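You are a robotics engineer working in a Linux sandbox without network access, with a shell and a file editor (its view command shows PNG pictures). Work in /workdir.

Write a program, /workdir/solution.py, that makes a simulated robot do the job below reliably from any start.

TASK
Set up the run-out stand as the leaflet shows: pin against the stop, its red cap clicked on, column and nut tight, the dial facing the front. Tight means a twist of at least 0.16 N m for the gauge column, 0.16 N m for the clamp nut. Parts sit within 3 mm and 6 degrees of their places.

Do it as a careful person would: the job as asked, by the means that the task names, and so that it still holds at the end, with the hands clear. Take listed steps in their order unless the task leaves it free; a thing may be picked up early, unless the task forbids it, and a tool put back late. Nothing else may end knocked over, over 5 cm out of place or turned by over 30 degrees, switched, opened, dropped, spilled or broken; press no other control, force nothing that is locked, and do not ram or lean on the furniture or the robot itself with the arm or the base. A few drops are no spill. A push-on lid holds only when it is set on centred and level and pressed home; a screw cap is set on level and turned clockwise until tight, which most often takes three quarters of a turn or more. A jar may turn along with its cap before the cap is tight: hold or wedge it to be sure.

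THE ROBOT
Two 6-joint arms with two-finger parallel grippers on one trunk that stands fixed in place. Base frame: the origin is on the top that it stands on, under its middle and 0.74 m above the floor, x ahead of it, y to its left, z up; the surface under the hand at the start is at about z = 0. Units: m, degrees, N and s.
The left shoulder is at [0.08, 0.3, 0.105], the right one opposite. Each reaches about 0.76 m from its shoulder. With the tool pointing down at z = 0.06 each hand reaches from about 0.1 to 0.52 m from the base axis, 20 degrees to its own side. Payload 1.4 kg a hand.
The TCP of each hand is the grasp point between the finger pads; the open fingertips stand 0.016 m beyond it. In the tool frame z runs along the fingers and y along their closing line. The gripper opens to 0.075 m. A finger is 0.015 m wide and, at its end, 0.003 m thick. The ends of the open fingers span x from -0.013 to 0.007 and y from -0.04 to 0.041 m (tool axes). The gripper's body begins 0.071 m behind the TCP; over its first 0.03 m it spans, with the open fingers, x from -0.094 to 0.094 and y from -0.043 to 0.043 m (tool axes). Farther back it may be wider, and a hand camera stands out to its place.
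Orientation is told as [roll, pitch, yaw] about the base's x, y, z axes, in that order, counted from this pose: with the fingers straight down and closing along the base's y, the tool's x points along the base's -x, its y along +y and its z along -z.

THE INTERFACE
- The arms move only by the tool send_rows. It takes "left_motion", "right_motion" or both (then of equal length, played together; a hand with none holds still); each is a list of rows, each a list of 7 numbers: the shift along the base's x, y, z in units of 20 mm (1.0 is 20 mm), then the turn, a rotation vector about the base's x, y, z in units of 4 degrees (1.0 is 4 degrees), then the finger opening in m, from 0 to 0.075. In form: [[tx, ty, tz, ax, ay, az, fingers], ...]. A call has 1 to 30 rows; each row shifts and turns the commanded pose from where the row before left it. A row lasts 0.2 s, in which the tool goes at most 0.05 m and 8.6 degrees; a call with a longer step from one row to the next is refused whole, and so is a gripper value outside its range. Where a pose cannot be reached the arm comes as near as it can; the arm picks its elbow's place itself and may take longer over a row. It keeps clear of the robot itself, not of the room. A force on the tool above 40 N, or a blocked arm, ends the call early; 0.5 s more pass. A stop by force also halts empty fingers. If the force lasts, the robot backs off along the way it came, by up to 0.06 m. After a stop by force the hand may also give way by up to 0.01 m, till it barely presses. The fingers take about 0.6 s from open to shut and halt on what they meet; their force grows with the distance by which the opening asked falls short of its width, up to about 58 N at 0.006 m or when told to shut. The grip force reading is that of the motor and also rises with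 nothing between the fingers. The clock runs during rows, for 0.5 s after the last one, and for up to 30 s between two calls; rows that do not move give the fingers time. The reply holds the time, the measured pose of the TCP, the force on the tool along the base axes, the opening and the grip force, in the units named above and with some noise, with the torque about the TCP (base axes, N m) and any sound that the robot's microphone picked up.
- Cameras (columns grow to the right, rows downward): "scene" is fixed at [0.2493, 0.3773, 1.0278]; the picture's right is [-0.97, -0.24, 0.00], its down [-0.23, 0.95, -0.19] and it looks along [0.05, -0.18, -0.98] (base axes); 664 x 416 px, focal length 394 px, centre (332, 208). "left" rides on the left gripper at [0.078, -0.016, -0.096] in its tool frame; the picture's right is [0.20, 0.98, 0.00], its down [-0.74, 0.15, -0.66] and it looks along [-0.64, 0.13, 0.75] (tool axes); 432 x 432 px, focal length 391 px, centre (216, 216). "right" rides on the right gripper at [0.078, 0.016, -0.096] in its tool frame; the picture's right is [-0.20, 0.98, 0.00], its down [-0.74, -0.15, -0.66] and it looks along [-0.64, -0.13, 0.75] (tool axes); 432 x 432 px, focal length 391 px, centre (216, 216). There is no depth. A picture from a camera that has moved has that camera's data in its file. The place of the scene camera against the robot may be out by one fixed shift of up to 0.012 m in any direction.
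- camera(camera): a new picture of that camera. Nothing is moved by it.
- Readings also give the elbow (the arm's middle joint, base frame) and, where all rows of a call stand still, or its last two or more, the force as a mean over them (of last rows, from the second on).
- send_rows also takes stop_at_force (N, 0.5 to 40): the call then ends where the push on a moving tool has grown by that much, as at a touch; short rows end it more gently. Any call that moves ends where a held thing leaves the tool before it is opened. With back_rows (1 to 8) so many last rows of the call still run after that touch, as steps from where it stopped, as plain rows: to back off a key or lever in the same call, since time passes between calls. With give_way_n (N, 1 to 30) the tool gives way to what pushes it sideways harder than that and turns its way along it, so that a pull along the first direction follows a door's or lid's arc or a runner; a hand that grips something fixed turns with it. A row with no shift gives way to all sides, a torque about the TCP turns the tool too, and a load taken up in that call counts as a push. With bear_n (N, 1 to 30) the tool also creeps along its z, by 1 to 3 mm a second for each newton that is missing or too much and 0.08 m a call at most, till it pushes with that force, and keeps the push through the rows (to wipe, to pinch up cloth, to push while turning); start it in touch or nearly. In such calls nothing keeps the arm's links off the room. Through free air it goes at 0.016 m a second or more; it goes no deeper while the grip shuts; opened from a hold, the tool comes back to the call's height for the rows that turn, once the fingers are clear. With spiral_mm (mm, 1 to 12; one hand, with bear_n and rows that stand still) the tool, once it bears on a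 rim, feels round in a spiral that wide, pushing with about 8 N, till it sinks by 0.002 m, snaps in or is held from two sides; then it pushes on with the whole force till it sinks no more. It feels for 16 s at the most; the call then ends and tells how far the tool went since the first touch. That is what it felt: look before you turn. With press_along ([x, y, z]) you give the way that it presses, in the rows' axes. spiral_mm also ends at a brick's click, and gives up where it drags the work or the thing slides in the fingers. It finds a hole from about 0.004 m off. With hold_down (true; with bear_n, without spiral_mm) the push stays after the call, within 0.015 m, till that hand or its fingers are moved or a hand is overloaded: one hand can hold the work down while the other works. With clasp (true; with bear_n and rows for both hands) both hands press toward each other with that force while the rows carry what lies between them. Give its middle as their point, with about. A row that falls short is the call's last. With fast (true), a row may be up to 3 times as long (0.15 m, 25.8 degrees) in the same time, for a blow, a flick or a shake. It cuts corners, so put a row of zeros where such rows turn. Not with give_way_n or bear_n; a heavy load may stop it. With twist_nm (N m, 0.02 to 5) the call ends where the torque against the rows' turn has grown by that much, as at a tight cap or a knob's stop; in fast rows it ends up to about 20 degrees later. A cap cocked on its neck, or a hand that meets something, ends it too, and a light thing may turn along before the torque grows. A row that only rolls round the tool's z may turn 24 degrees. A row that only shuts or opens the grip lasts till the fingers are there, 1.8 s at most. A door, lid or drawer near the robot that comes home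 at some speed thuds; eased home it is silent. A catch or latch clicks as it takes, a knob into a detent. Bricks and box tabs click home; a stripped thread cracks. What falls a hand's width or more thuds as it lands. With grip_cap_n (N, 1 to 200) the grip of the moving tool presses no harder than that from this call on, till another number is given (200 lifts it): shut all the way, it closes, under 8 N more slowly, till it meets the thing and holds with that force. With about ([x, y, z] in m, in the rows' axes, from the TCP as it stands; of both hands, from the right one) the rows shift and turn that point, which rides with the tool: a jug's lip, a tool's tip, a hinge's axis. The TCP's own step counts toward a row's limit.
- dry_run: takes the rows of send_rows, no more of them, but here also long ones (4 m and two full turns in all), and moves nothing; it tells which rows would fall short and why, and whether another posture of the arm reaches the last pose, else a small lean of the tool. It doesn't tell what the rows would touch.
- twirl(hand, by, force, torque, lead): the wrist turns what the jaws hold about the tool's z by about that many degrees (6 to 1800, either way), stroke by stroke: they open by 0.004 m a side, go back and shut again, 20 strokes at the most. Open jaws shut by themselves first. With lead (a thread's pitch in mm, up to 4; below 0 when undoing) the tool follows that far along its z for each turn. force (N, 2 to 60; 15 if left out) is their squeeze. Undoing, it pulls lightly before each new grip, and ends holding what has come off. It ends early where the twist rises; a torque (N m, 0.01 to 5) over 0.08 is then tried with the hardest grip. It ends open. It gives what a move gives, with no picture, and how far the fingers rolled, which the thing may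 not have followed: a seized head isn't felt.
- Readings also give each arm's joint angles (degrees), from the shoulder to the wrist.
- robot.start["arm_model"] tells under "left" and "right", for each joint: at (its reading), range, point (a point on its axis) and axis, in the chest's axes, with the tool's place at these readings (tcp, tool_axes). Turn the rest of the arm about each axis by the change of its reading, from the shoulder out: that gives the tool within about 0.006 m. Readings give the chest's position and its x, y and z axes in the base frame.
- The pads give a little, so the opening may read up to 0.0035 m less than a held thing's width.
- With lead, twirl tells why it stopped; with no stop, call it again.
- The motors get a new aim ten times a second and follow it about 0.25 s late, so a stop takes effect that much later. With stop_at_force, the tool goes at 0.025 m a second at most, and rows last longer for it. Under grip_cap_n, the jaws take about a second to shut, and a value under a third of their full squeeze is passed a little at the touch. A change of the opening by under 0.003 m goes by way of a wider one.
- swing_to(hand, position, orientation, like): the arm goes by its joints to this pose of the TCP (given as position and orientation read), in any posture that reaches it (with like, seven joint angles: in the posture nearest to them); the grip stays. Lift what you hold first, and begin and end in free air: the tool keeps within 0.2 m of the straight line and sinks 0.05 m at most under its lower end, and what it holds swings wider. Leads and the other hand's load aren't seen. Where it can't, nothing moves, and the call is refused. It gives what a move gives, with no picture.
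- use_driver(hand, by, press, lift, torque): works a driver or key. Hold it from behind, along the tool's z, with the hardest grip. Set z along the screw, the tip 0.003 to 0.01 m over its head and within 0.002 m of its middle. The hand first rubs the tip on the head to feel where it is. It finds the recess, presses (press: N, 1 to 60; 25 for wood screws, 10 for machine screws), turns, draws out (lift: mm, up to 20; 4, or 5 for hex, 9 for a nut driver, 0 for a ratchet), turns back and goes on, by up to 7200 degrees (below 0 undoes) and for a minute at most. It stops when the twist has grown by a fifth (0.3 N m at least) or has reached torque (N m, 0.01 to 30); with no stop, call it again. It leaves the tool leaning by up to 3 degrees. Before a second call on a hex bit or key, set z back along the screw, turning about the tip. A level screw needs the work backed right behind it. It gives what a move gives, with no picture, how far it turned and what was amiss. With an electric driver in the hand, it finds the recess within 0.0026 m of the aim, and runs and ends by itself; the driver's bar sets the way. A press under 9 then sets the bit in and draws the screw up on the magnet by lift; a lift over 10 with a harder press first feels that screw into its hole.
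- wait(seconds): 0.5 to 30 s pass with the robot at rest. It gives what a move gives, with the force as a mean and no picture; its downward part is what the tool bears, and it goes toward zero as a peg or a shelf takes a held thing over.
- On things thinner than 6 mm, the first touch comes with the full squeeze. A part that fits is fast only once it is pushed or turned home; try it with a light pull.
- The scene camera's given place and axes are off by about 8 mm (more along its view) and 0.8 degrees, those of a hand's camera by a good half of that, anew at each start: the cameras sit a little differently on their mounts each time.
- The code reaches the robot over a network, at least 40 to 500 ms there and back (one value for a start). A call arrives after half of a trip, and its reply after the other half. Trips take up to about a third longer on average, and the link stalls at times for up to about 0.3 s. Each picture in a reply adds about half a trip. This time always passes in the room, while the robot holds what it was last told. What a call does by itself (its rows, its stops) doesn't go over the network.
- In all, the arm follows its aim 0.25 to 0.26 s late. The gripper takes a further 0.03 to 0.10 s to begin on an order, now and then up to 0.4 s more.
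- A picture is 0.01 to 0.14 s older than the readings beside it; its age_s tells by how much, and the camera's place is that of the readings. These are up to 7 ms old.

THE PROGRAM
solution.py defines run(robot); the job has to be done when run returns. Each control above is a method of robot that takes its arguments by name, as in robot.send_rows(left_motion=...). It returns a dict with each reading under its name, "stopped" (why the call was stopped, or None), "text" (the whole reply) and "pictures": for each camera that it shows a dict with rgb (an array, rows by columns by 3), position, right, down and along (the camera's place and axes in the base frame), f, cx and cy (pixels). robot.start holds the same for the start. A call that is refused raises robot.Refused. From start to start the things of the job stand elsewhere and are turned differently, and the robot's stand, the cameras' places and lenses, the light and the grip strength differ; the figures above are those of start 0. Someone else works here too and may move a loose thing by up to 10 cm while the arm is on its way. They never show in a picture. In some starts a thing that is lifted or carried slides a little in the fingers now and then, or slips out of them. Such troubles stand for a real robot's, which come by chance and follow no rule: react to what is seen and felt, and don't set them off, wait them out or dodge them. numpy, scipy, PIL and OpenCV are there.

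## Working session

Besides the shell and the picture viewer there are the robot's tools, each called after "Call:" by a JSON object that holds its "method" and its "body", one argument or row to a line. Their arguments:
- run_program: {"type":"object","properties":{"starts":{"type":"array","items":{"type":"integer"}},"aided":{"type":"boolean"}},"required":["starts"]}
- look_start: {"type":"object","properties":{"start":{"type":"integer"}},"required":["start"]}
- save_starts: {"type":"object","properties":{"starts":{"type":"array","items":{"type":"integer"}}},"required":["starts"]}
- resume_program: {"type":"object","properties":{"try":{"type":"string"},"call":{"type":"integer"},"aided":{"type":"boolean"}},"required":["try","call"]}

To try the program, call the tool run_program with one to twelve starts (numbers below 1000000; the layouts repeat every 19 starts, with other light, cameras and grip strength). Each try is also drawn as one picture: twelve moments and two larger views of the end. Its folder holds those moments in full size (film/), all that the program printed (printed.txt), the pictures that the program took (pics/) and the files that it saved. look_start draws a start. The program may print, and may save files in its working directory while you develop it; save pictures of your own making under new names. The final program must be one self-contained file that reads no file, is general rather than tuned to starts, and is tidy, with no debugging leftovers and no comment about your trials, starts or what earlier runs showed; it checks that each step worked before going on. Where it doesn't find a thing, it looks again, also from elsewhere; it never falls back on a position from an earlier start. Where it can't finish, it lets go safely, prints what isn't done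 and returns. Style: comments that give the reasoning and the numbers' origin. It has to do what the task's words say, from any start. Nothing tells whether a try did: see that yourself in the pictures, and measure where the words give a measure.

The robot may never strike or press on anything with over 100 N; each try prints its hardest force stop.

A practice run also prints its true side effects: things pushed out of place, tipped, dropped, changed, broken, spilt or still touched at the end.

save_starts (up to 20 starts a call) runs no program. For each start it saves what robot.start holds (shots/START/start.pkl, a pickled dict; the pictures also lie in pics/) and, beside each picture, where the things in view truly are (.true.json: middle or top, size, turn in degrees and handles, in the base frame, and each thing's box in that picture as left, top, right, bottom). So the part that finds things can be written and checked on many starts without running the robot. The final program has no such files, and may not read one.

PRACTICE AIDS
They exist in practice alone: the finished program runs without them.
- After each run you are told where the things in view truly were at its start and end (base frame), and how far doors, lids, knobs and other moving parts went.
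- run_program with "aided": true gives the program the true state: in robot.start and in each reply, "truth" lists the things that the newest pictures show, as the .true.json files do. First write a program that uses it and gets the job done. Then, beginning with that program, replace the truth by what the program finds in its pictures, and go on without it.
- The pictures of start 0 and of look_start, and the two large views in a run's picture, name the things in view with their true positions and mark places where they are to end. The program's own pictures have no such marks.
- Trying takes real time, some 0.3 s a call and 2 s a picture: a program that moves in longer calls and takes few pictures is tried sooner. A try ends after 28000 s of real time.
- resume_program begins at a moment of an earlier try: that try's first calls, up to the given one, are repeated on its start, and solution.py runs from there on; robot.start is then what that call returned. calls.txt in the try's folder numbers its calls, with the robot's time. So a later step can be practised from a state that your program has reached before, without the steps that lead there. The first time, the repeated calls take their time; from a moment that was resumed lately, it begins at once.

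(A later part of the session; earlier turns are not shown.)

```bash
cd /workdir && cat src/i_job.py
```

```text
# ---------------------------------------------------------------- the job

class Job:
    """Goes through the leaflet's steps, and makes good what goes wrong on the way."""
    TRIES = 10      # for one step

    def __init__(self, robot):
        self.robot, self.hands = robot, [Hand(robot, side) for side in ('left', 'right')]
        self.bench = self.finder = self.fitter = None
        self.parts = {}     # the thing that serves for each step, once it is chosen
        self.askew = set()  # the steps whose parts look a little off and cannot be taken out again

    def begin(self):
        """Find the work, with the arm that is nearer to it."""
        for hand in self.hands:
            hand.draw_in()
        feet, known = np.array([hand.arm.foot for hand in self.hands]), robot_body(self.hands, self.hands)
        scene = View(self.robot.camera(camera='scene')['pictures']['scene'])
        leaflet, middle = in_scene(scene, LEAFLET, known, feet), np.array([0.3, 0, 0])
        if leaflet is not None:
            known.fill(LEAFLET.shape, leaflet).fill(WALL, leaflet)
            middle = apply(leaflet, -0.29 * Y)      # the work lies in front of it
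        plate = in_scene(scene, PLATE, known, feet)
        middle = middle if plate is None else plate[:3, 3]
        for hand in sorted(self.hands, key=lambda hand: np.linalg.norm(hand.arm.foot - middle)):
            log('arm', hand.side, middle, leaflet is not None and show(leaflet))  #dbg
            self.bench = Bench(hand, self.hands[hand is self.hands[0]])
            self.finder, self.fitter = Finder(self.bench, middle), Fitter(self.bench)
            if leaflet is not None:
                self.bench.enter(Thing(LEAFLET), leaflet, doubt([20, 20, 0.5], [0.3, 0.3, 2]))
            if self.finder.first():
                return
        raise Setback('no base plate is to be seen within reach')

    def recover(self, trouble, thing, seat, attempt):
        """Get the hand clear and the map right; where trouble comes again, the part gets a shove or a new grip."""
        bench, hand, fitter = self.bench, self.bench.hand, self.fitter
        lost, hints = getattr(trouble, 'thing', None), []
        if isinstance(trouble, Dropped):
            lost, width, hand.width = bench.held, hand.width, None
            hints = [bench.survey.poses[lost.key]]
            bench.enter(lost, bench.pose(lost), doubt(5, 5))
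            bench.held = None
            hand.grip(width + PLAY / 2)
        elif lost in bench.things:
            bench.phantoms.append((lost, bench.pose(lost)))
        fitter.withdraw()
        if isinstance(trouble, Cornered) and attempt > 1:
            lost = trouble.cornered
            if not fitter.shove(lost):      # out of all reach, it may well be something else that was taken for it
                bench.phantoms.append((lost, bench.pose(lost)))
        if lost:
            self.finder.again(lost, bench.pose(lost), hints + [bench.pose(bench.plate) @ seat] * (lost is thing))
            fitter.looked_for = lost
        elif bench.held and attempt % 2 == 0:
            fitter.put_away(seat)

    def step(self, number, trouble=None):
        (kind, seat), bench = STEPS[number], self.bench
        if number not in self.parts:
            goal = apply(bench.pose(bench.plate), seat[:3, 3])
            self.parts[number] = min(bench.loose(kind), key=lambda thing: np.linalg.norm(bench.pose(thing)[:3, 3] - goal))
        thing, bench.hand.barred = self.parts[number], []
        for attempt in range(self.TRIES):
            log('STEP', number, kind.name, trouble or '', 't=%.0f' % bench.hand.reply['time']); dump(bench, number, attempt)  #dbg
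            try:
                if trouble:
                    print('%s: %.80s' % (kind.name, trouble))
                    self.recover(trouble, thing, seat, attempt)
                    if not bench.held and not isinstance(trouble, (Missing, Cornered)):     # the mishap may have upset other parts
                        self.check(number)
                if thing not in bench.things:
                    raise Missing(thing)
                self.fitter.fit(thing, seat)
                return attempt == 0
            except Setback as setback:
                trouble = setback
            except (np.linalg.LinAlgError, cv2.error):
                trouble = Setback('a picture could not be made sense of')
            if isinstance(trouble, Cornered) and alike(kind, bench.pose(thing), bench.pose(bench.plate) @ seat, 0.008):
                thing.seat = seat       # it is built in, and a shove would upset the rest
                self.askew.add(number)
                return False
        raise GivenUp('gave up on the ' + kind.name)

    def check(self, steps):
        """Look the stand over from both sides, and fit anew what has left its place since one of the first steps.

        True if nothing had to be touched.
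        """
        bench, fitter, untouched = self.bench, self.fitter, True
        # What is screwed on, or has the column through it, cannot be knocked off.
        doubtful = {number: self.parts[number] for number in range(steps)
                    if STEPS[number][0] in (VEE, STOP, PIN, CAP, DIAL) and number not in self.askew}
        for heading in -45, 45:
            view = doubtful and bench.inspect(apply(bench.pose(bench.plate), 0.07 * Z), heading, 50, 0.28)
            for number, thing in list(doubtful.items()) if view else ():
                # The cap gets a closer look, as it shows best whether the pin still lies against the stop.
                if thing.kind is not CAP and fitter.measure(view, thing, STEPS[number][1])[1] < give(thing.kind):
                    del doubtful[number]
        log('doubtful', list(doubtful))  #dbg
        for number, thing in doubtful.items():
            try:
                untouched &= fitter.confirm(thing, STEPS[number][1])
            except Setback as setback:
                untouched = False
                self.step(number, setback)
        return untouched

    def work(self):
        self.begin()
        for number in range(len(STEPS)):
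            if not self.step(number) and number < len(STEPS) - 1:       # a part that fell may have hit another
                self.check(number + 1)
        for _ in range(3):      # the dial rests on the pin, so putting one right may shift the other
            if self.check(len(STEPS)):
                break

    def finish(self):
        """Put down what the hand still holds, and draw it clear."""
        bench = self.bench
        for _ in range(4 if bench else 0):
            try:
                self.fitter.withdraw()
                if bench.held:
                    self.fitter.set_down(bench.rests(bench.held))
                if bench.space().reach(np.r_[bench.hand.q[0], Hand.DRAWN_IN]):
                    return
            except Dropped:
                bench.held = bench.hand.width = None
            except Setback as setback:
                print(setback)
                bench.scene_eye = None      # a thing that has been moved need not be found any more


def run(robot):
    job = Job(robot)
    try:
        job.work()
    except (Setback, GivenUp, robot.Refused) as setback:
        print(setback)
    finally:
        job.finish()
    done = {number for number, thing in job.parts.items() if thing.seat is not None} - job.askew
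    undone = [kind.name for number, (kind, _) in enumerate(STEPS) if number not in done]
    print('Not in place: ' + ', '.join(undone) if undone else 'The stand is set up.')
    log('END', undone, judge(job))  #dbg
```

```bash
cd /workdir && sed -n 252,466p src/h_fitter.py
```

```text
                hand.barred.append(hand.q)
                raise Setback('the %s jams in the holder' % name)

    def check_hold(self, view):
        """See how the part lies in the fingers now; it may have slid between the pads, most likely downward."""
        bench, hold, (earlier, clearest) = self.bench, self.first_hold, self.clearest or (None, None)
        kind, screens, expected = bench.held.kind, bench.screens(view, [bench.held]), inv(self.survey.mount) @ hold
        down = carried(hold) @ np.r_[self.hand.tool[2, :3] * [MM, 0, MM], 0, 0, 0]
        roll = carried(at(0, 0, -DIAL_HUB))[:, 4] * DEG * (kind is DIAL)        # held by its rim, it turns like a wheel

        def misleads(match):
            # A part that merely looks a little larger or smaller in this light has not moved toward the camera.
            if view.apart(kind.shape, best.pose, match.pose) < 0.001:
                return True
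            # If it has not moved, a better pose suits the earlier picture too; else it fits the edges of what lies behind.
            return (earlier and view.unmoved(earlier, kind.shape, expected, match.pose, screens)
                    and earlier.pull(match.pose, earlier.trace(kind.shape, match.pose), 2).score < clearest.score - 0.03)

        # It may be held as it was, have slid, have turned or, if it is long and smooth, have run through lengthwise.
        by_its_top, best, slid = kind is ROD and hold[2, 2] < -0.5, None, False
        runs = (-12, 12, -24, 24) * (kind in (PIN, ROD) and not by_its_top)
        guesses = [(0, 1.2, 1, 1), (0, 2.5, 1.2, 4), (0, 2.5, 7, 7)] + [(run, 3.5, 4, 1) for run in runs]
        for run, mm, degrees, sunk in guesses:
            spread = carried(hold) @ doubt([mm, 0.4, mm], [0.7, degrees, 0.7]) @ carried(hold).T
            spread += np.outer(down, down) * sunk ** 2 + np.outer(roll, roll) * degrees ** 2
            if mm < 2 and earlier:      # what is hidden now is taken from the earlier picture
                spread = np.linalg.inv(np.linalg.inv(spread) + 0.3 * clearest.H)
            match = view.match(kind.shape, expected @ at(0, 0, run), spread, screens, 5)
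            if match and match.score > (best.score + (0.15 if run else 0.06) if best else bench.FAINT):
                if not (best and misleads(match)):
                    best, bench.hold, slid = match, self.survey.mount @ match.pose, mm > 2
        if best and (slid or not earlier or best.score * best.length > clearest.score * clearest.length):
            self.first_hold, self.clearest = bench.hold, (view, best)
        if best and by_its_top:
            self.find_rod_end(view, best.pose)
            best = best._replace(pose=inv(self.survey.mount) @ bench.hold)  #dbg
        if best: log('  hold', 'score %.2f len %d' % (best.score, best.length), six(offset(np.eye(4), bench.hold @ inv(hold))), 'SLID' * slid, 'tilt %.1f z %.1f' % (angle((self.survey.camera(view.q) @ best.pose)[:3, 2], Z), apply(self.survey.camera(view.q) @ best.pose, kind.middle)[2] / MM), [(t[2], round(t[0][2] / MM)) for t in true(kind) or []], snap('hold', view, [(kind.shape, best.pose)]))  #dbg
        if not best:
            log('  hold NOT SEEN', snap('hold', view, [(kind.shape, expected)]))  #dbg
            self.hand.grip(0)       # a new reading of the opening tells whether it is gone

    def find_rod_end(self, view, seen):
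        """The held rod's outline hardly tells how far it has run through the fingers, but its chamfer does.

        From the fingertips up, that is the first edge across the smooth side.
        """
        bench = self.bench
        heights = np.arange(apply(inv(bench.hold), FINGER[0, 0] * MM * Z)[2] / MM - 2, 120, 0.5)
        spokes = np.array([about(Z, bearing(inv(seen)[:3, 3]) + side)[:, 0] for side in range(-30, 31, 10)])
        row = view.first_step(apply(seen, MM * (5 * spokes + heights[:, None, None] * Z)))
        log('   rod end', row is not None and '%.1f' % (heights[row] - 92.3))  #dbg
        if row is not None and abs(heights[row] - 92.3) > 2.5:
            bench.hold = self.first_hold = bench.hold @ at(0, 0, heights[row] - 92.3)
            self.clearest = None

    def plate_here(self, view, but=()):
        """The plate's pose as this very picture has it, so that what is left of the arm's errors cancels."""
        bench, parts = self.bench, [thing for thing in self.bench.fitted() if thing.kind not in but]
        stand, screens = bench.stand(parts), bench.screens(view, [bench.plate, *parts])
        expected, covariance = self.survey.expect(view.q, bench.plate.key)
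        spread = 2 * covariance + doubt([0.7, 0.7, 0.3], 0.1)
        match = view.match(stand, expected, spread, screens)
        if match: log('  plate', 'score %.2f len %d' % (match.score, match.length), six(offset(expected, match.pose)), snap('plate', view, [(stand, match.pose)] + ([(bench.held.kind.shape, inv(self.survey.mount) @ bench.hold)] if bench.held else [])))  #dbg
        if not match or match.length < 60:      # too little of it is in view to tell
            return bench.pose(bench.plate)
        if match.score < bench.SURE:            # it may have been pushed along
            pushed = doubt([5, 5, 0.3], [0.1, 0.1, 2])
            wide = view.match(stand, expected, covariance + pushed, screens)
            if wide and wide.score > max(bench.SURE, match.score + 0.12):
                log('  plate shifted', 'score %.2f' % wide.score, six(offset(expected, wide.pose)))  #dbg
                bench.enter(bench.plate, bench.pose(bench.plate), pushed)
                self.survey.add(bench.plate.key, view.q, wide)
                return bench.pose(bench.plate)
            if match.score < bench.FAINT:
                raise Missing(bench.plate)
        # Neighbouring edge points err alike, so where they tell little, as of the tilt, the arm knows better.
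        H, b = 0.05 * match.H, 0.05 * (match.b + match.H @ offset(expected, match.pose))
        log('   tempered', six(np.linalg.solve(H + np.linalg.inv(spread), b)))  #dbg
        return self.survey.camera(view.q) @ nudge(expected, np.linalg.solve(H + np.linalg.inv(spread), b))

    def bring(self, places, final=False):
        """Carry the held part to just before the best of some places; gives that place and the part's turn."""
        bench, kind = self.bench, self.bench.held.kind
        bench.watch()
        planner = Planner(bench, bench.held, [Grip(inv(bench.hold), self.hand.width, 0)])
        places = places if final else [place for rest in places for place in planner.releases(rest)]
        costs = [(planner.seating(place) if final else planner.access(place, PLAY / 2))[0] + place.cost for place in places]
        costs = np.reshape(costs, (len(places), len(kind.turns)))
        for i, j in zip(*np.unravel_index(np.argsort(costs, None)[:6], costs.shape)):
            place, home = places[i], places[i].pose @ kind.turns[j] @ inv(bench.hold)
            if costs[i, j] < np.inf and bench.space().go(shifted(home, (place.depth + HOVER) * place.way), 0.016, [home]):
                return place, kind.turns[j]
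        raise Setback('the arm cannot bring the %s to its place' % kind.name)

    def slide(self, home, way, depth=0, force=0, enough=0.001):
        """Take the part to a tool pose by short steps, till it stops following; gives how far it stays short.

        If that is more than enough, a push that grows up to the force takes it on.
        """
        hand, tip = self.hand, self.bench.hold[:3, 3]

        def short():
            return (apply(hand.tool, tip) - apply(home, tip)) @ way

        def note(tag):  #dbg
            miss = apply(hand.tool, tip) - apply(home, tip); log('     slide', tag, 'short %.1f' % (short() / MM), ((miss - way * short()) / MM).round(1), six(difference(hand.tool, home))[3:].round(1), hand.force)  #dbg
        level, push, hand.snapped = short(), 5, False
        while level > -0.002 and short() - level < 0.002:       # that much trailing is a push of 7 N at the most
            before, level = level, level - (0.005 if 0.007 < level < depth - 0.005 else 0.002)
            hand.line(shifted(home, level * way), 0.0025, shifted(home, before * way))
            note('level %.1f' % (level / MM))  #dbg
        while push <= force and short() > enough and not hand.snapped and np.linalg.norm(hand.force) < 30:
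            before = short()
            hand.press(shifted(home, before * way), tip, -push * way)
            note('push %d' % push)  #dbg
            push += 5 * (before - short() < 0.001)
        return short()

    def set_down(self, rests):
        """Lay the held part on the handiest of some rests or, failing that, on the table in any way that it can."""
        bench, hand, thing = self.bench, self.hand, self.bench.held
        place, turn = self.bring([*rests, *bench.makeshift_rests()])
        log('  set down', show(place.pose), place.ends is not None, 'cost %.0f' % place.cost)  #dbg
        if place.depth:
            self.insert(inv(bench.pose(bench.plate)) @ place.pose)
        else:
            home = place.pose @ turn @ inv(bench.hold)
            self.check_hold(hand.look())
            # A part that has slid a little goes down as the hand is; it rights itself.
            lowest = [apply(pose, np.concatenate(thing.kind.shape.corners))[:, 2].min() for pose in (place.pose, home @ bench.hold)]
            home = shifted(home, (lowest[0] - lowest[1]) * Z)
            self.exit = shifted(home, HOVER * Z)
            hand.settle(shifted(home, 0.004 * Z), within=0.001)
            self.slide(home, Z)
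        self.open()
        lying = (place.pose if place.ends is None else place.ends) @ turn
        shift = apply(bench.pose(thing), thing.kind.middle) - apply(place.pose @ turn, thing.kind.middle)
        bench.enter(thing, shifted(lying, shift * [1, 1, 0]), doubt(2, 1.5) if place.ends is None else doubt(4, 4))
        self.withdraw()

    def shove(self, thing):
        """With the shut fingertips, push a part that the fingers cannot get round out into the open; False if there is no way."""
        bench, hand = self.bench, self.hand
        for first, last, lying in Planner(bench, thing, thing.kind.grips).shoves():
            space, hand.opening = bench.space(), 0
            if space.go(first @ BACK, then=[last, first]):
                log('  shove', show(bench.pose(thing)), show(first), (last - first)[:3, 3] / MM, show(lying))  #dbg
                self.exit, view, middle = first @ BACK, hand.look(), apply(bench.pose(thing), thing.kind.middle)
                match = bench.sight(view, thing, off=4)     # with the arm folded so far, the map is some mm out
                fix = apply(self.survey.camera(view.q) @ match.pose, thing.kind.middle) - middle if match else 0.003 * Z
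                first, last = shifted(first, fix), shifted(last, fix)
                log('   fix', fix / MM, bool(match))  #dbg
                hand.line(shifted(first, 0.003 * Z), 0.004)
                hand.settle(first, within=0.001, tries=2)
                with contextlib.suppress(Setback):      # as far as it will go
                    hand.line(last, 0.003, stop_at_force=25)
                bench.enter(thing, lying, doubt(10, 10))
                self.exit = shifted(hand.tool @ BACK, 0.008 * unit(first[:3, 3] - last[:3, 3]))
                self.withdraw()
                return True
        return False

    def line_up(self, seat, gap):
        """Hold the part at a gap before its place, by sight; gives the tool's pose at home and the way out."""
        bench, hand, kind = self.bench, self.hand, self.bench.held.kind
        for _ in range(5):
            view = hand.look()
            self.check_hold(view)
            plate = self.plate_here(view)
            home, way = plate @ seat @ inv(bench.hold), plate[:3, :3] @ kind.way
            near = shifted(home, gap * way)
            miss = difference(hand.tool @ bench.hold, near @ bench.hold)
            log('  miss', six(miss))  #dbg
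            if np.linalg.norm(miss[3:]) > 12 * DEG or not bench.space(loaded=False).cost(np.array([[near]]))[0] < np.inf:
                raise Setback('the %s has turned in the fingers' % kind.name)
            if np.linalg.norm(miss[:2]) > HOVER + 0.004:        # hanging lower than it should, it may have caught on an edge
                hand.line(shifted(hand.tool, (max(miss[2], 0) + HOVER) * Z), 0.004)
            hand.settle(near, bench.hold[:3, 3])
            if np.linalg.norm(miss[:3]) < 0.0015:
                break
        return home, way

    def insert(self, seat):
        """Put the held part into its place, or onto the start of its thread; gives the tool's pose at home."""
        bench, hand, kind = self.bench, self.hand, self.bench.held.kind
        enough = kind.depth + 0.001 if kind in SCREWED else 0.0015      # a thread begins up to 7 mm before the seat

        def seen_short():       # a part that is pushed hard may slide in the fingers, so their pose does not tell
            self.check_hold(hand.look())
            return (hand.tool @ bench.hold - pose)[:3, 3] @ way

        for attempt in range(4):
            home, way = self.line_up(seat, kind.depth + 0.004)
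            self.exit, pose = shifted(home, (kind.depth + 0.008) * way), home @ bench.hold
            short = self.slide(home, way, kind.depth, 15, enough)
            if short > enough:
                short = seen_short()
            if short > max(enough, 0.004) and attempt % 2:      # sight has failed twice: feel for the hole
                hand.line(hand.tool)
                hand.send([hand.aim] * 3, bear_n=10, spiral_mm=3, press_along=(-way).tolist())
                home = shifted(hand.tool, -((hand.tool @ bench.hold - pose)[:3, 3] @ way) * way)
                self.slide(home, way, kind.depth, 15, enough)
                short = seen_short()
            log('  insert', kind.name, attempt, 'short %.1f' % (short / MM), hand.snapped)  #dbg
            if short < enough + 0.0005:
                return pose @ inv(bench.hold)
            hand.line(hand.tool)
            self.exit = shifted(hand.tool, max(0.004, kind.depth + 0.008 - short) * way)
            self.withdraw()
        raise Setback('the %s does not go into its place' % kind.name)

    def click_on(self, seat):
        """Push the cap over the pin's end until it snaps.

        The camera looks down on it and so tells its height worst; that is tried out in steps of the chamfer's width.
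```

```bash
cd /workdir && cat src/f_bench.py
```

```text
# ---------------------------------------------------------------- what is known to be where

# A place for a part: its pose, the direction from which it is entered, how far the part slides in,
# how much it is disliked, and the pose that the part then sinks into, if that is another.
Place = namedtuple('Place', 'pose way depth cost ends', defaults=[Z, 0, 0, None])


class Thing:
    """Loose, it has a key in the survey; fitted, a seat on the plate."""

    def __init__(self, kind):
        self.kind, self.key, self.seat = kind, None, None


class Bench:
    """The map of the table, as one hand sees it."""
    # Shares of a thing's edge: 0.65 to 0.9 are found where it is, up to 0.5 where it is half a width off.
    FAINT, GOOD, SURE = 0.3, 0.45, 0.56

    def __init__(self, hand, idle):
        self.hand, self.idle, self.survey, self.body = hand, idle, hand.survey, robot_body([hand, idle], [idle])
        self.things, self.plate = [], Thing(PLATE)
        self.held, self.hold = None, None       # the thing in the hand, and its pose in the tool's frame
        self.unsure = Shape()                   # where things may stand that are not on the map
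        self.spots = []                         # on the table, where no stranger lies
        self.phantoms = []                      # things and poses at which they were sought in vain
        self.scene_eye = None
        self.keys = itertools.count()

    def pose(self, thing):
        if thing is self.held:
            return self.hand.tool @ self.hold
        return self.survey.poses[thing.key] if thing.seat is None else self.pose(self.plate) @ thing.seat

    def loose(self, kind):
        return [thing for thing in self.things if thing.kind is kind and thing.seat is None]

    def poses(self, kind):
        return [self.pose(thing) for thing in self.loose(kind)]

    def fitted(self):
        return [thing for thing in self.things if thing.seat is not None]

    def gauge_arm(self):
        return next(thing for thing in self.fitted() if thing.kind is ARM)

    def swing(self):
        """How far along the pin the gauge arm's front hole lies from its place."""
        return apply(self.gauge_arm().seat, ARM_FRONT)[0]

    def enter(self, thing, pose, covariance):
        """Put a thing on the map, or anew after it may have moved."""
        thing.key, thing.seat = next(self.keys), None
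        self.survey.place(thing.key, pose, covariance)
        if thing not in self.things:
            self.things.append(thing)

    def stand(self, parts=None):
        """The plate and some or all of the parts on it, as one shape."""
        shape = Shape().join(PLATE.shape, np.eye(4))
        for thing in self.fitted() if parts is None else parts:
            shape.join(thing.kind.shape, thing.seat)
        return shape

    def solids(self, but=(), seen_from=np.eye(4)):
        shape = Shape()
        for thing in self.things:
            if thing not in but:
                shape.fill(thing.kind.shape, inv(seen_from) @ self.pose(thing))
        return shape

    def screens(self, view, but):
        """All that may hide something in a picture, in the camera's frame."""
        shape = self.solids([*but, self.held], self.survey.camera(view.q))
        if self.held and self.held not in but:
            shape.fill(self.held.kind.shape, inv(self.survey.mount) @ self.hold)
        return shape

    def obstacles(self, but=()):
        shape = self.solids([*but, self.held]).fill(self.body, np.eye(4))
        for pose in self.poses(LEAFLET):
            shape.fill(WALL, pose)
        return shape

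    def space(self, gap=None, loaded=True, but=()):
        load = shape_balls(self.held.kind.shape, self.hold) if self.held and loaded else None
        gap = max(self.hand.gap, self.hand.opening) if gap is None else gap
        return Space(self.hand, self.obstacles(but).fill(self.unsure, np.eye(4)), gap, load)

    def sunk(self, thing):
        """How far a thing must rise to be out of the holder."""
        foot = self.pose(thing)[:3, 3]
        inside = any(HOLDER.shape.distance(apply(inv(holder), foot + 0.005 * Z)) < -0.003 for holder in self.poses(HOLDER))
        return HOLDER_TOP * MM - foot[2] if inside else 0.0

    def free_spots(self, thing):
        """Three spots on the table with room for a leaning hand, at a distance where the arm is nimble."""
        obstacles, foot, spots = self.obstacles([thing]), self.hand.arm.foot, []

        def worth(spot):
            return min(obstacles.distance(spot + 0.01 * Z), 0.1) - 0.5 * abs(np.linalg.norm(spot - foot) - 0.29)

        for spot in sorted(self.spots, key=worth, reverse=True):
            if len(spots) < 3 and all(np.linalg.norm(spot - other) > 0.08 for other in spots):
                spots.append(spot)
        return spots

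    def rests(self, thing):
        """Places where a part can lie while the hand takes a new grip."""
        kind, obstacles, spots, places = thing.kind, self.obstacles([thing]), self.free_spots(thing), []
        if kind in (CAP, NUT):      # from a higher place the hand can take a low part from the side
            spots += [apply(holder, MM * np.array([x, 0, HOLDER_TOP])) for holder in self.poses(HOLDER) for x in (-62, -27, 35, 62)]
            spots += [apply(self.pose(self.plate), MM * np.array([x, 35, SEAT])) for x in (-72, 72)]
        for stance, period in kind.stances[kind in HOLES:]:     # those from the holder cannot stand by themselves
            for spot, heading in itertools.product(spots, np.arange(0, period, 30)):
                pose = frame(about(Z, heading), spot) @ stance
                points = apply(pose, np.concatenate(kind.shape.corners))
                points[:, 2] = np.maximum(points[:, 2], spot[2] + 0.009)
                rolls = len(kind.turns) >= ROUND and abs(stance[2, 2]) < 0.9
                if obstacles.distance(points).min() > 0.007 and not (rolls and spot[2] > 0):
                    places.append(Place(pose, cost=9 * rolls))
        if kind is DIAL:            # in the gauge arm it can stand facing any way
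            hole = self.pose(self.plate) @ shifted(dict(STEPS)[DIAL], self.swing() * X)
            places += [Place(hole @ frame(about(Z, heading)), Z, kind.depth, 2) for heading in range(30, 360, 30)]
        return places

    def makeshift_rests(self):
        """Poses just over the table for the held part, in which the hand needs hardly lean."""
        corners, places = np.concatenate(self.held.kind.shape.corners), []
        for spot, lean, height in itertools.product(self.free_spots(self.held), (0, 25), (0.002, 0.008, 0.016)):
            R = about(Z, bearing(spot - self.hand.arm.foot)) @ about(Y, -lean) @ DOWN @ self.hold[:3, :3]
            pose = frame(R, spot - R @ self.held.kind.middle * [1, 1, 0] + (height - (corners @ R[2]).min()) * Z)
            places.append(Place(pose, cost=100 + height / MM, ends=pose))
        return places

    def unexplained(self, view, thing):
        """A picture without the edges of the other things on the map, which a lost one might be taken for."""
        eye, traces = self.survey.camera(view.q), []
        for other in self.things:
            if other is not thing and other is not self.held and other.seat is None:
                whole = other is self.plate
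                parts = [part for part in self.fitted() if whole and part is not thing]
                shape, screens = self.stand(parts) if whole else other.kind.shape, self.screens(view, [thing, other, *parts])
                seen = inv(eye) @ self.pose(other)
                if view.shows(apply(seen, other.kind.middle), other.kind.radius):
                    match = other.kind in (PLATE, HOLDER) and view.match(shape, seen, doubt(2, 0.5), screens, 1)
                    seen = match.pose if match and match.score > self.GOOD else seen
                    points, normals, _ = view.trace(shape, seen, screens)
                    traces.append((apply(seen, points), normals))
        return view.without(traces)

    def sight(self, view, thing, least=GOOD, off=0):
        """Look for a loose thing, or the whole stand, where the map has it, or some mm off; a good match refines the map."""
        whole = thing is self.plate
        shape = self.stand() if whole else thing.kind.shape
        expected, covariance = self.survey.expect(view.q, thing.key)
        spread = in_axes(doubt([off, off, 0.4 * off], [0.1 * off, 0.1 * off, 0.5 * off]), self.pose(thing)[:3, :3])
        match = view.match(shape, expected, covariance + spread, self.screens(view, [thing] + (self.fitted() if whole else [])))
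        if match: log('  sight', thing.kind.name, 'score %.2f len %d' % (match.score, match.length), six(offset(expected, match.pose)), snap(thing.kind.name, view, [(shape, match.pose)]))  #dbg
        if match and match.score > least:
            if off:
                self.enter(thing, self.pose(thing), spread)
            self.survey.add(thing.key, view.q, match)
            return match

    def hidden(self, view, thing):
        """Whether other things hide most of a thing in a picture."""
        seen = inv(self.survey.camera(view.q)) @ self.pose(thing)
        behind, alone = (view.trace(thing.kind.shape, seen, screens)[2].sum() for screens in (self.screens(view, [thing]), None))
        return behind < 0.6 * alone

    def way_round(self, view, thing, seen):
        """By how many edge points a picture speaks for a part at a pose, and against it lying end for end."""
        (edges, reverse), screens = TELLTALES[thing.kind], self.screens(view, [thing])
        matches = [view.match(edges, pose, doubt(0.4, 0.1), screens, 1) for pose in (seen, seen @ reverse)]
        return sum(sign * (match.score - self.GOOD) * match.length for sign, match in zip((1, -1), matches) if match)

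    def inspect(self, target, heading, slant, distance):
        """A picture of a point, from a heading (0 is the arm's side) and a slant from the vertical."""
        toward = about(Z, bearing(self.hand.arm.foot - target) + heading) @ about(Y, slant) @ Z
        if any(self.space().go(T) for T in self.space(OPEN).viewpoints(target, toward, distance)[:3]):
            return self.wide_look()

    def wide_look(self):
        if not self.held and self.hand.opening < OPEN:      # open fingers hide less
            self.hand.grip(OPEN)
        return self.hand.look()

    def scene(self):
        return View(self.hand.robot.camera(camera='scene')['pictures']['scene'])

    def watch(self, view=None):
        """Raise Missing if a picture shows bare mat where the map has a thing: it may now stand in the way."""
        eye = self.survey.camera(view.q) if view else self.scene_eye
        if eye is None:
            return
        view = view or self.scene()
        for thing in self.things:
            kind, seen = thing.kind, inv(eye) @ self.pose(thing)
            # A pin or a rod mirrors the mat too well for this test.
            if thing.seat is None and thing is not self.held and kind not in (PIN, ROD, LEAFLET):
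                if view.shows(apply(seen, kind.middle), -kind.radius):
                    mask = view.cover(kind.shape, seen)
                    share = (view.colours[cv2.dilate(mask, np.ones((7, 7))) > 0] != MAT).sum() / mask.sum()
                    if share < 0.3: log('   watch', kind.name, 'scene' if view.q is None else 'hand', '%.2f' % share)  #dbg
                    if share < (0.5 if kind in (PLATE, HOLDER) else 0.03):
                        raise Missing(thing)
```

```bash
cd /workdir && cat src/e_hand.py
```

```text
# ---------------------------------------------------------------- moving one hand

class Hand:
    """Takes true poses and postures, and turns them into rows for the motors."""
    STICK = DEG * np.array([0.05, 0.12, 0.2, 0.5, 0.5, 0.45])      # by how much friction makes each joint trail
    MOST_SAG = DEG * np.array([0.5, 0.8, 1, 1, 0.7, 0.7])          # a greater miss is not weight but an obstacle
    GIVE = 1 / np.array([220, 450, 400, 28, 20, 19])                # radians for each N m, from presses on the work
    DRAWN_IN = DEG * np.array([-25, 101, 99, 0, 0])                 # joints 2 to 6, with the hand well above the parts

    def __init__(self, robot, side):
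        self.robot, self.side, self.arm = robot, side, Arm(robot.start, side)
        self.note(robot.start)
        self.aim, self.opening = self.read, OPEN        # the commanded pose is followed in the readings' terms
        self.sure = True                                # whether aim is exact; a stop leaves it a few mm off
        self.sense, self.sag = np.zeros(6), np.zeros(6)     # the command leads by sense * STICK + sag
        self.width, self.snapped = None, False          # of what it holds; whether a snap was heard
        self.barred = []                                # postures that it has found no way to
        self.nominal = inv(self.read) @ camera_pose(robot.start['pictures'][side])
        self.survey = Survey(self.arm, self.nominal)

    def note(self, reply):
        self.reply, self.read = reply, read_pose(reply, self.side)
        self.q, self.gap = self.arm.solve(self.read), reply[self.side + '_finger_gap']
        self.force, self.moment = (np.array(reply[self.side + name]) for name in ('_contact_force', '_moment'))

    @property
    def tool(self):
        return self.survey.tool(self.q)

    def _row(self, step):
        return [*(step[:3] / 0.02).tolist(), *(step[3:] / (4 * DEG)).tolist(), self.opening]

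    def send(self, aims, **options):
        """Rows through the commanded poses; gives the reason if they did not all run."""
        rows = []
        for step in map(difference, [self.aim, *aims], aims):
            count = int(max(np.linalg.norm(step[:3]) / 0.048, np.linalg.norm(step[3:]) / (8.4 * DEG))) + 1
            rows += count * [self._row(step / count)]
        self.aim = aims[-1]
        for first in range(0, len(rows), 30):
            self.note(self.robot.send_rows(**{self.side + '_motion': rows[first:first + 30]}, **options))
            tap(self, aims[-1], len(rows), options)  #dbg
            self.snapped |= any(sound in str(self.reply.get('heard')) for sound in ('snap', 'click'))
            short = [key for key in self.reply if key.startswith(self.side + ' hand')]
            stopped = self.reply['stopped'] or ''.join(short)
            if stopped or 'bear_n' in options:      # the robot has dropped the other rows, or gone its own way
                self.aim, self.sure, self.sense = self.read, False, np.zeros(6)
                log('   STOP', stopped, self.force, self.gap)  #dbg
            if self.width and self.gap < self.width - 0.006:
                raise Dropped('the part has slipped out of the fingers')
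            if stopped:
                return stopped

    def follow(self, postures, lead=0, **options):
        """Go through the given readings, each joint's command ahead of it by its friction."""
        commands = []
        for before, q in zip([self.q, *postures], postures):
            self.sense = np.clip(self.sense + (q - before) / (0.2 * DEG), -1, 1)
            commands.append(q + self.sense * self.STICK + self.sag + lead)
        return self.send(self.arm.chain(np.array(commands))[0], **options)

    def must(self, postures, **options):
        stopped = self.follow(postures, **options)
        if stopped:
            raise Setback('the arm did not get through: ' + stopped)

    def press(self, T, point, force):
        """At a true pose, push with a point of the tool: each joint's command leads by what that force bends it.

        The wrist is ten times softer than the arm, so a command that merely lay beyond the work would push askew.
        """
        q = self.survey.motor_joints(T)
        _, axes, joints = self.arm.chain(self.survey.true_joints(q))
        if np.isnan(q).any():
            raise Setback('the way leads out of reach')
        self.must([q, q], lead=self.GIVE * (np.cross(axes, apply(T, point) - joints) @ force))

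    def grip(self, opening, **options):
        self.opening = float(np.clip(opening, 0, OPEN))
        self.send([self.aim] * 2, **options)

    def resume(self):
        """In free air, make the commanded pose a known one again; rows only tell steps from it."""
        if not self.sure:
            read = self.read
            try:
                self.note(self.robot.swing_to(hand=self.side, position=self.reply[self.side + '_position'],
                                              orientation=self.reply[self.side + '_orientation'],
                                              like=self.reply[self.side + '_joint angles']))
            except self.robot.Refused:
                log('   resume refused')  #dbg
                return
            self.aim, self.sure, self.sense = read, True, np.zeros(6)

    def paced(self, postures, speed):
        """Postures along straight lines in joint space that ease in and out; speed is in metres a row."""
        fine = np.concatenate([np.linspace(a, b, 40) for a, b in zip(postures, postures[1:])])
        poses = self.arm.chain(fine)[0]
        swing = np.linalg.norm(np.diff(poses[:, :3, :3], axis=0), axis=(1, 2)) / 2 ** 0.5
        way = np.r_[0, np.cumsum(np.maximum(np.linalg.norm(np.diff(poses[:, :3, 3], axis=0), axis=1), 0.27 * swing))]
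        marks = [0.0]
        while marks[-1] < way[-1]:
            marks.append(marks[-1] + min(speed, 0.004 + 0.45 * min(1.6 * marks[-1], way[-1] - marks[-1])))
        return np.stack([np.interp(marks[1:] or marks, way, joint) for joint in fine.T], 1)

    def draw_in(self):
        """Up and in toward the arm's own foot, without a swing to the side, where nothing has been seen yet."""
        first = self.arm.solve(shifted(self.read, 0.04 * Z - 0.07 * about(Z, self.q[0] / DEG)[:, 0]))
        first = np.clip(first, self.arm.limits[:, 0] + 3 * DEG, self.arm.limits[:, 1] - 3 * DEG)
        self.must(self.paced([self.q, first, np.r_[self.q[0], self.DRAWN_IN]], 0.03))

    def objection(self, postures):
        """What the robot, which keeps clear of itself, has against this way, if anything."""
        aims = self.arm.chain(np.array([q for q in postures if not np.isnan(q).any()]))[0]
        rows = [self._row(step) for step in map(difference, [self.aim, *aims], aims)]
        try:
            text = self.robot.dry_run(**{self.side + '_motion': rows})['text']
        except self.robot.Refused as refusal:
            return str(refusal)
        return text if 'short' in text else ''

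    def line(self, T, step=0.008, start=None, **options):
        """Straight to a true pose, in rows of that length at the most."""
        start = self.tool if start is None else start
        way = difference(start, T)
        count = int(max(np.linalg.norm(way[:3]), 0.2 * np.linalg.norm(way[3:])) / step) + 1
        postures = self.survey.motor_joints(np.array([moved(start, way * (i + 1) / count) for i in range(count)]))
        if np.isnan(postures).any():
            raise Setback('the way leads out of reach')
        self.must(postures, **options)

    def settle(self, T, point=(0, 0, 0), within=0.0007, tries=4):
        """Come to rest with a point of the tool as near as may be to where it is at T."""
        self.line(T)
        want, goal = self.survey.motor_joints(T), apply(T, point)
        for _ in range(tries):
            tool, axes, joints = self.arm.chain(self.survey.true_joints(self.q))
            miss, level = goal - apply(tool, point), np.linalg.norm(difference(tool, T)[3:]) < 0.5 * DEG
            if level and np.linalg.norm(miss) < within:
                break
            behind = want - self.q
            self.sag = np.clip(self.sag + 0.6 * behind * (self.sense * np.sign(behind) > 0.99), -self.MOST_SAG, self.MOST_SAG)
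            if level:       # the wrist sticks most, so the three big joints make up the rest
                want = self.q + np.r_[np.linalg.solve(np.cross(axes[:3], goal - joints[:3]).T, miss), 0, 0, 0]
                self.sense[3:] *= 0.5
            else:
                want = self.survey.motor_joints(T)
            self.must([want])

    def look(self):
        reply = self.robot.camera(camera=self.side)
        note_truth(reply)  #dbg
        picture = reply['pictures'][self.side]
        self.read = camera_pose(picture) @ inv(self.nominal)
        self.q = self.arm.solve(self.read)
        view = View(picture, self.q, self.gap)
        view.set_hand(self.survey.mount)
        return view

    def seat_camera(self, view):
        """Fit the fingers in a picture: that tells where the camera sits on the hand."""
        mount, covariance = self.survey.mount_prior
        to_tool = carried(inv(mount))
        covariance = to_tool @ covariance @ to_tool.T
        match = View(view.picture, view.q, view.gap).match(fingers(view.gap), inv(mount), covariance)
        if match and match.score > 0.45:
            to_camera = carried(inv(match.pose))
            covariance = np.linalg.inv(np.linalg.inv(covariance) + 0.1 * match.H)   # neighbouring points err alike
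            self.survey.mount_prior = (inv(match.pose), to_camera @ covariance @ to_camera.T)
            self.survey.adjust(2)
            return True
        return False


# ---------------------------------------------------------------- keeping clear

FOOT_PLATE = Shape().block((-38, -101, 0), (38, 101, 22))       # with a margin; it is so thin that a part may lie across it


def robot_body(hands, resting, shift=0.0):
    """The feet of both arms, the arms that do not move, and the camera mast, which the map may have shifted along x.

    The mast is made thick at the height of the wrist's motors, as the robot itself keeps that far from it.
    """
    body = Shape().lathe([(55, 0, 0), (55, 60, 0), (30, 110, 0), (30, 170, 0), (55, 220, 0), (55, 900, 0)], shift / MM * X)
    for hand in hands:
        body.lathe([(40, 0, 0), (40, 140, 0)], hand.arm.foot / MM)
    for hand in resting:
        body.fill(FOOT_PLATE, frame(p=hand.arm.foot))
        tool, _, joints = hand.arm.chain(hand.q)
        for a, b in zip(joints[1:4] / MM, joints[2:5] / MM):
            body.lathe([(50, -45, 0), (50, np.linalg.norm(b - a) + 45, 0)], a, unit(b - a))
        body.fill(Shape().block((-100, -65, -170), (100, 65, -50)).block((-65, -60, -50), (10, 60, 16)), tool)
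    return body


def hand_balls(gap, mount):
    """Balls (centre, radius) in tool axes that fill the fingers, the gripper's body and the camera."""
    balls, half = [], gap / 2 / MM
    for z in (13, 7, 0, -8, -17, -27, -39, -52):
        back, front, inner, outer = (np.interp(-z, -FINGER[:, 0], column) for column in FINGER.T[1:])
        r = (outer - inner) / 2
        for x in np.linspace(back + r, front - r, 2 + int((front - back) / 25)):
            balls += [(x, side * (half + inner + r), z, r) for side in (-1, 1)]
    roots = [(-84, 24, -62, 12), (-78, 14, -66, 14), (-54, 17, -66, 15), (-28, 17, -66, 15), (-4, 18, -66, 14)]
    balls += [(x, side * (half + y), z, r) for x, y, z, r in roots for side in (-1, 1)]
    balls += [(x, y, -80, 15) for x in (-81, -44, -7) for y in (-29, 0, 29)]        # the fingers' rails
    balls += [(-44, 0, -108, 36), (-44, 0, -150, 36), (-82, 0, -102, 18)]           # the motors
    camera = apply(mount, [0, 0, -0.013]) / MM                                      # a 26 mm cube on a stalk
    balls += [(*camera, 21)] + [(*(camera + s * ([-15, 0, -110] - camera)), 10) for s in (0.3, 0.55, 0.8)]
    return np.array(balls) * MM


def link_balls(axes, joints):
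    """Centres and radii of balls along the forearm and round the wrist's motors, for a stack of postures."""
    centres = [(1 - s) * joints[:, 2] + s * joints[:, 3] for s in (0.3, 0.5, 0.75, 1)]
    return np.stack(centres + [joints[:, 4], joints[:, 4] - 0.062 * axes[:, 4]], 1), np.array([0.045] * 4 + [0.04, 0.044])


def shape_balls(shape, pose):
    """Points all over a shape's solids, as balls of no size."""
    points = []
    for corners in shape.corners:
        corners = corners[::1 + len(corners) // 13]
        for a, b in itertools.combinations(corners, 2):
            points += list(np.linspace(a, b, 2 + int(np.linalg.norm(b - a) / 0.012)))
    points, kept = np.array(points), []
    far = np.linalg.norm(points - points.mean(0), axis=1)
    while len(kept) < 60 and far.max() > 0.004:
        kept.append(points[far.argmax()])
        far = np.minimum(far if len(kept) > 1 else np.inf, np.linalg.norm(points - kept[-1], axis=1))
    return np.c_[apply(pose, kept), np.zeros(len(kept))]


class Space:
    """How much room the arm has among given obstacles, and ways that keep it."""
    # The robot keeps the hand out of a tube round its upper arm and a box over its foot; sizes from dry runs.
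    ROUND_UPPER_ARM, OVER_FOOT = 0.046, [0.041, 0.108, 0.064]
    FAR = 0.04                                  # more room than this is of no interest
    TRAVEL = [0.4, 0.4, 0.3, 0.2, 0.2, 0.1]     # how far each joint moves the hand, in metres a radian

    def __init__(self, hand, obstacles, gap, load=None):
        self.hand, self.survey, self.obstacles, self.load = hand, hand.survey, obstacles, load
        self.balls = balls = hand_balls(gap, self.survey.mount)
        # Balls go in groups, and only the groups that come near a solid's box are tested against it.
        groups = np.digitize(balls[:, 2], [-0.058, -0.02]) + 3 * (balls[:, 0] > 0.02)
        self.groups = [balls[groups == group] for group in set(groups)] + ([] if load is None else [load])
        self.boxes = np.array([(corners.min(0), corners.max(0)) for corners in obstacles.corners])

    def _clearance(self, centres, radii):
        room = np.minimum((centres[..., 2] - radii).min(1), self.FAR)
        low, high = (centres - radii[:, None]).min(1), (centres + radii[:, None]).max(1)
        apart = np.maximum(self.boxes[:, 0, None] - high, low - self.boxes[:, 1, None]).max(2)
        for i in np.argsort(apart.min(1)):
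            near = (apart[i] < room) & (room > -0.03)
            if near.any():
                points, planes = centres[near], self.obstacles.solids[i]
                outside = np.maximum(self.boxes[i, 0] - points, points - self.boxes[i, 1]).max(2)
                close = outside - radii < room[near, None]
                outside[close] = np.maximum(outside[close], (points[close] @ planes[:, :3].T + planes[:, 3]).max(1))
                room[near] = np.minimum(room[near], (outside - radii).min(1))
        return room

    def room(self, q):
        """For each posture, the least distance to an obstacle or the table."""
        tool, axes, joints = self.hand.arm.chain(self.survey.true_joints(q))
        room = self._clearance(*link_balls(axes, joints))
        for balls in self.groups:
            free = room > -0.03
            if free.any():
                centres = balls[:, :3] @ tool[free, :3, :3].transpose(0, 2, 1) + tool[free, None, :3, 3]
                room[free] = np.minimum(room[free], self._clearance(centres, balls[:, 3]))
        near = (room > -0.03) & (np.linalg.norm((tool[:, :3, 3] - self.hand.arm.foot)[:, :2], axis=1) < 0.25)
        room[near] = np.minimum(room[near], self._leave(q[near]))
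        return room

    def _leave(self, q):
        """How far the hand is from where the robot, going by its readings, would not let it go."""
        arm, radii = self.hand.arm, self.balls[:, 3]
        tool, _, joints = arm.chain(q)
        centres = self.balls[:, :3] @ tool[:, :3, :3].transpose(0, 2, 1) + tool[:, None, :3, 3]
        spokes, upper = centres - joints[:, 1, None], (joints[:, 2] - joints[:, 1])[:, None]
        along = np.clip((spokes * upper).sum(2, keepdims=True) / arm.links[0] ** 2, 0, 1)
        to_arm = np.linalg.norm(spokes - along * upper, axis=2) - self.ROUND_UPPER_ARM
        to_foot = np.linalg.norm(np.maximum(abs(centres - arm.foot) - self.OVER_FOOT, 0), axis=2)
        return (np.minimum(to_arm, to_foot) - radii).min(1)

    def cost(self, poses, spare=0.008):
        """For each row of poses that the tool is to pass: 0 if easy, more if tight, inf if not possible."""
        q = self.survey.motor_joints(poses)
        margin = self.hand.arm.margin(q).min(1)
        cost, ok = np.full(len(q), np.inf), margin > 2
        for barred in self.hand.barred:
            ok &= np.linalg.norm((q - barred) * self.TRAVEL, axis=2).min(1) > 0.025
        if ok.any():
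            room = self.room(q[ok].reshape(-1, 6)).reshape(-1, q.shape[1]).min(1)
            cost[ok] = np.where(room > 0.1 * spare, 6 * np.maximum(0, 1 - room / spare) ** 2, np.inf)
            cost[ok] += 2 * np.maximum(0, 1 - margin[ok] / 10) ** 2
        return cost

    def _raised(self, q, up, inward):
        """A posture higher up and nearer to the arm's foot; the tool tilts where the wrist runs out."""
        arm = self.hand.arm
        T = shifted(arm.chain(q)[0], up * Z - inward * about(Z, q[0] / DEG)[:, 0])
        return np.clip(arm.solve(T), arm.limits[:, 0] + 3 * DEG, arm.limits[:, 1] - 3 * DEG)

    def _price(self, route, least):
        dense = np.concatenate([np.linspace(a, b, 2 + int(abs(b - a).max() / (2.5 * DEG))) for a, b in zip(route, route[1:])])
        steps = np.linalg.norm(np.diff(dense, axis=0) * self.TRAVEL, axis=1)
        way, room = np.r_[0, np.cumsum(steps)], self.room(dense)
        # The tool strays by up to a centimetre when it moves fast, less where it eases in and out.
        need = np.minimum(0.02, np.minimum(room[0] + 0.3 * way, room[-1] + 0.3 * (way[-1] - way)))
        return np.inf if room.min() < least else way[-1] + 3 * np.maximum(0, need - room).max() / 0.02

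    def _low_route(self, goal, least):
        """The cheapest way through a lattice round the direct one, where it costs to hold the load high.

        What slips out of the fingers low down lands softly and stays near.
        """
        arm, start = self.hand.arm, self.hand.q
        direct = arm.chain(np.linspace(start, goal, 3 + int(np.linalg.norm((goal - start) * self.TRAVEL) / 0.015)))[0]
        chord = (direct[-1] - direct[0])[:3, 3] + 0.002 * about(Z, start[0] / DEG)[:, 1]
        sides, ups = np.arange(-5, 6)[:, None, None] * 0.022 * unit(np.cross(Z, chord)), np.arange(-8, 13)[:, None] * 0.012 * Z
        places = direct[:, None, None, :3, 3] + sides + ups
        swing = np.angle(((places - arm.foot) @ [1, 1j, 0]) / ((direct[:, None, None, :3, 3] - arm.foot) @ [1, 1j, 0]))
        poses = np.tile(direct[:, None, None], places.shape[1:3] + (1, 1))
        poses[..., :3, 3] = places
        poses[..., :3, :3] = Rotation.from_rotvec(swing.reshape(-1, 1) * Z).as_matrix().reshape(swing.shape + (3, 3)) @ poses[..., :3, :3]
        q = np.clip(arm.solve(poses), arm.limits[:, 0] + 2 * DEG, arm.limits[:, 1] - 2 * DEG).reshape(-1, 6)
        index, room = np.arange(len(q)).reshape(swing.shape), np.zeros(len(q))
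        ends = index[[0, -1], 5, 8]
        q[ends] = start, goal
        tool = self.survey.tool(np.nan_to_num(q))
        height = (tool[:, 2, :3] @ self.load[:, :3].T).min(1) + tool[:, 2, 3]
        ok = ~np.isnan(q).any(1) & (height > 0.005) & (height < 0.07 + max(0.08, *height[ends]))
        room[ok] = np.minimum(self.room(q[ok]), height[ok] - 0.005)
        toll = 1 + height / 0.03 + 40 * np.maximum(0, 1 - room / 0.022) ** 2
        steps = [(index[tuple(slice(max(0, -d), -d if d > 0 else None) for d in step)].ravel(),
                  index[tuple(slice(max(0, d), d if d < 0 else None) for d in step)].ravel())
                 for step in itertools.product((0, 1), (-1, 0, 1), (-1, 0, 1)) if any(step)]
        a, b = np.concatenate(steps, 1)
        a, b = (end[np.minimum(room[a], room[b]) > max(least - 0.005, 0)] for end in (a, b))
        lengths = np.hypot(np.linalg.norm((tool[a] - tool[b])[:, :3, 3], axis=1), 0.1 * np.linalg.norm(q[a] - q[b], axis=1))
        graph = coo_matrix((lengths * (toll[a] + toll[b]), (a, b)), (len(q), len(q))).tocsr()
        before, nodes = dijkstra(graph, indices=ends[0], return_predecessors=True)[1], [ends[1]]
        while before[nodes[0]] >= 0:
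            nodes.insert(0, before[nodes[0]])
        route = q[nodes]
        route[1:-1] = (route[:-2] + 2 * route[1:-1] + route[2:]) / 4
        return [list(route)] if len(route) > 1 and self._price(route, least) < np.inf else []

    def routes(self, goal):
        """Lists of postures from where the arm is to the goal, the easy ones first."""
        start = self.hand.q
        least = min(0.008, *self.room(np.array([start, goal]))) - 0.002
        if self.load is not None:
            yield from self._low_route(goal, least)
        fine = 0.25 + np.linalg.norm((goal - start) * self.TRAVEL)
        heights = [self.hand.arm.chain(q)[0][2, 3] for q in (start, goal)]
        options, poor = [[start, goal]], []
        for inward, up in itertools.product((0, 0.06, 0.14), (0.02, 0.05, 0.09, 0.14, 0.2)):
            a, b = (self._raised(q, max(heights) + up - z, inward) for q, z in zip((start, goal), heights))
            first, last = (self._raised(q, min(up, 0.05), 0) for q in (start, goal))
            options += [start, a, goal], [start, b, goal], [start, a, b, goal], [start, first, a, b, last, goal]
        for route in options:
            if not np.isnan(route).any():
                price = self._price(route, least)
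                if price < fine:
                    yield route
                elif price < np.inf:
                    poor.append((price, route))
        for _, route in sorted(poor, key=lambda entry: entry[0]):
            yield route

    def reach(self, goal, speed=0.035, then=()):
        """Go to a posture by a free way, if the robot would also go on from there to further poses."""
        hand = self.hand
        if not hand.arm.margin(goal) > 1:
            return False
        if not hand.width and abs(hand.gap - hand.opening) > 0.004:     # a dry run goes by the fingers as they are
            hand.grip(hand.opening)
        # It lets a pose pass that falls a few mm short at the arm's own foot, so it is asked for more.
        then = [*then, *(shifted(T, 0.008 * unit((hand.arm.foot - T[:3, 3]) * [1, 1, 0])) for T in then[-1:])]
        for route in itertools.islice(self.routes(goal), 5 * (self.room(goal[None])[0] > 0)):
            postures = hand.paced(route, speed)
            objection = hand.objection([*postures[::-1 - len(postures) // 24][::-1], *map(self.survey.motor_joints, then)])
            if not objection:
                hand.sag *= 0.5     # it differs with the posture
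                hand.must(postures)
                hand.resume()
                return True
            log('   objection', objection[:200].replace('\n', ' '))  #dbg
            if 'no clear posture' in objection:     # it is the last pose, whatever the route
                break
        log('   no route', (goal / DEG).round())  #dbg
        hand.barred.append(goal)
        return False

    def go(self, T, speed=0.035, then=()):
        return self.reach(self.survey.motor_joints(T), speed, then)

    def viewpoints(self, target, toward, distance, below=0.2):
        """Tool poses, best first, from which the camera looks at a point from a given direction.

        below sets the point that far (as a slope) from the picture's middle, away from the fingers.
        Near the arm's own foot there is only room for a look from closer by.
        """
        heading = bearing(target - self.hand.arm.foot)
        grid = np.array(list(itertools.product(range(-105, 106, 15), range(-50, 41, 10), (-25, 0, 25), (1, 0.8, 0.62))))
        R, closer = about(Z, heading) @ Rotation.from_euler('ZYX', grid[:, :3], degrees=True).as_matrix() @ DOWN, grid[:, 3]
        mount = self.survey.mount
        sight = R @ mount[:3, :3] @ unit([0, -below, 1])
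        poses = np.tile(np.eye(4), (len(R), 1, 1))
        poses[:, :3, :3], poses[:, :3, 3] = R, target - distance * closer[:, None] * sight - R @ mount[:3, 3]
        q = self.survey.motor_joints(poses)
        cost = np.arccos(np.clip(-sight @ toward, -1, 1)) / (10 * DEG) + 0.3 * abs(q - self.hand.q).sum(1) + 20 * (1 - closer)
        cost += np.where(self.hand.arm.margin(q) > 4, 2 * self.cost(poses[:, None], 0.03), np.inf)
        return [poses[i] for i in np.argsort(cost) if cost[i] < np.inf]
```

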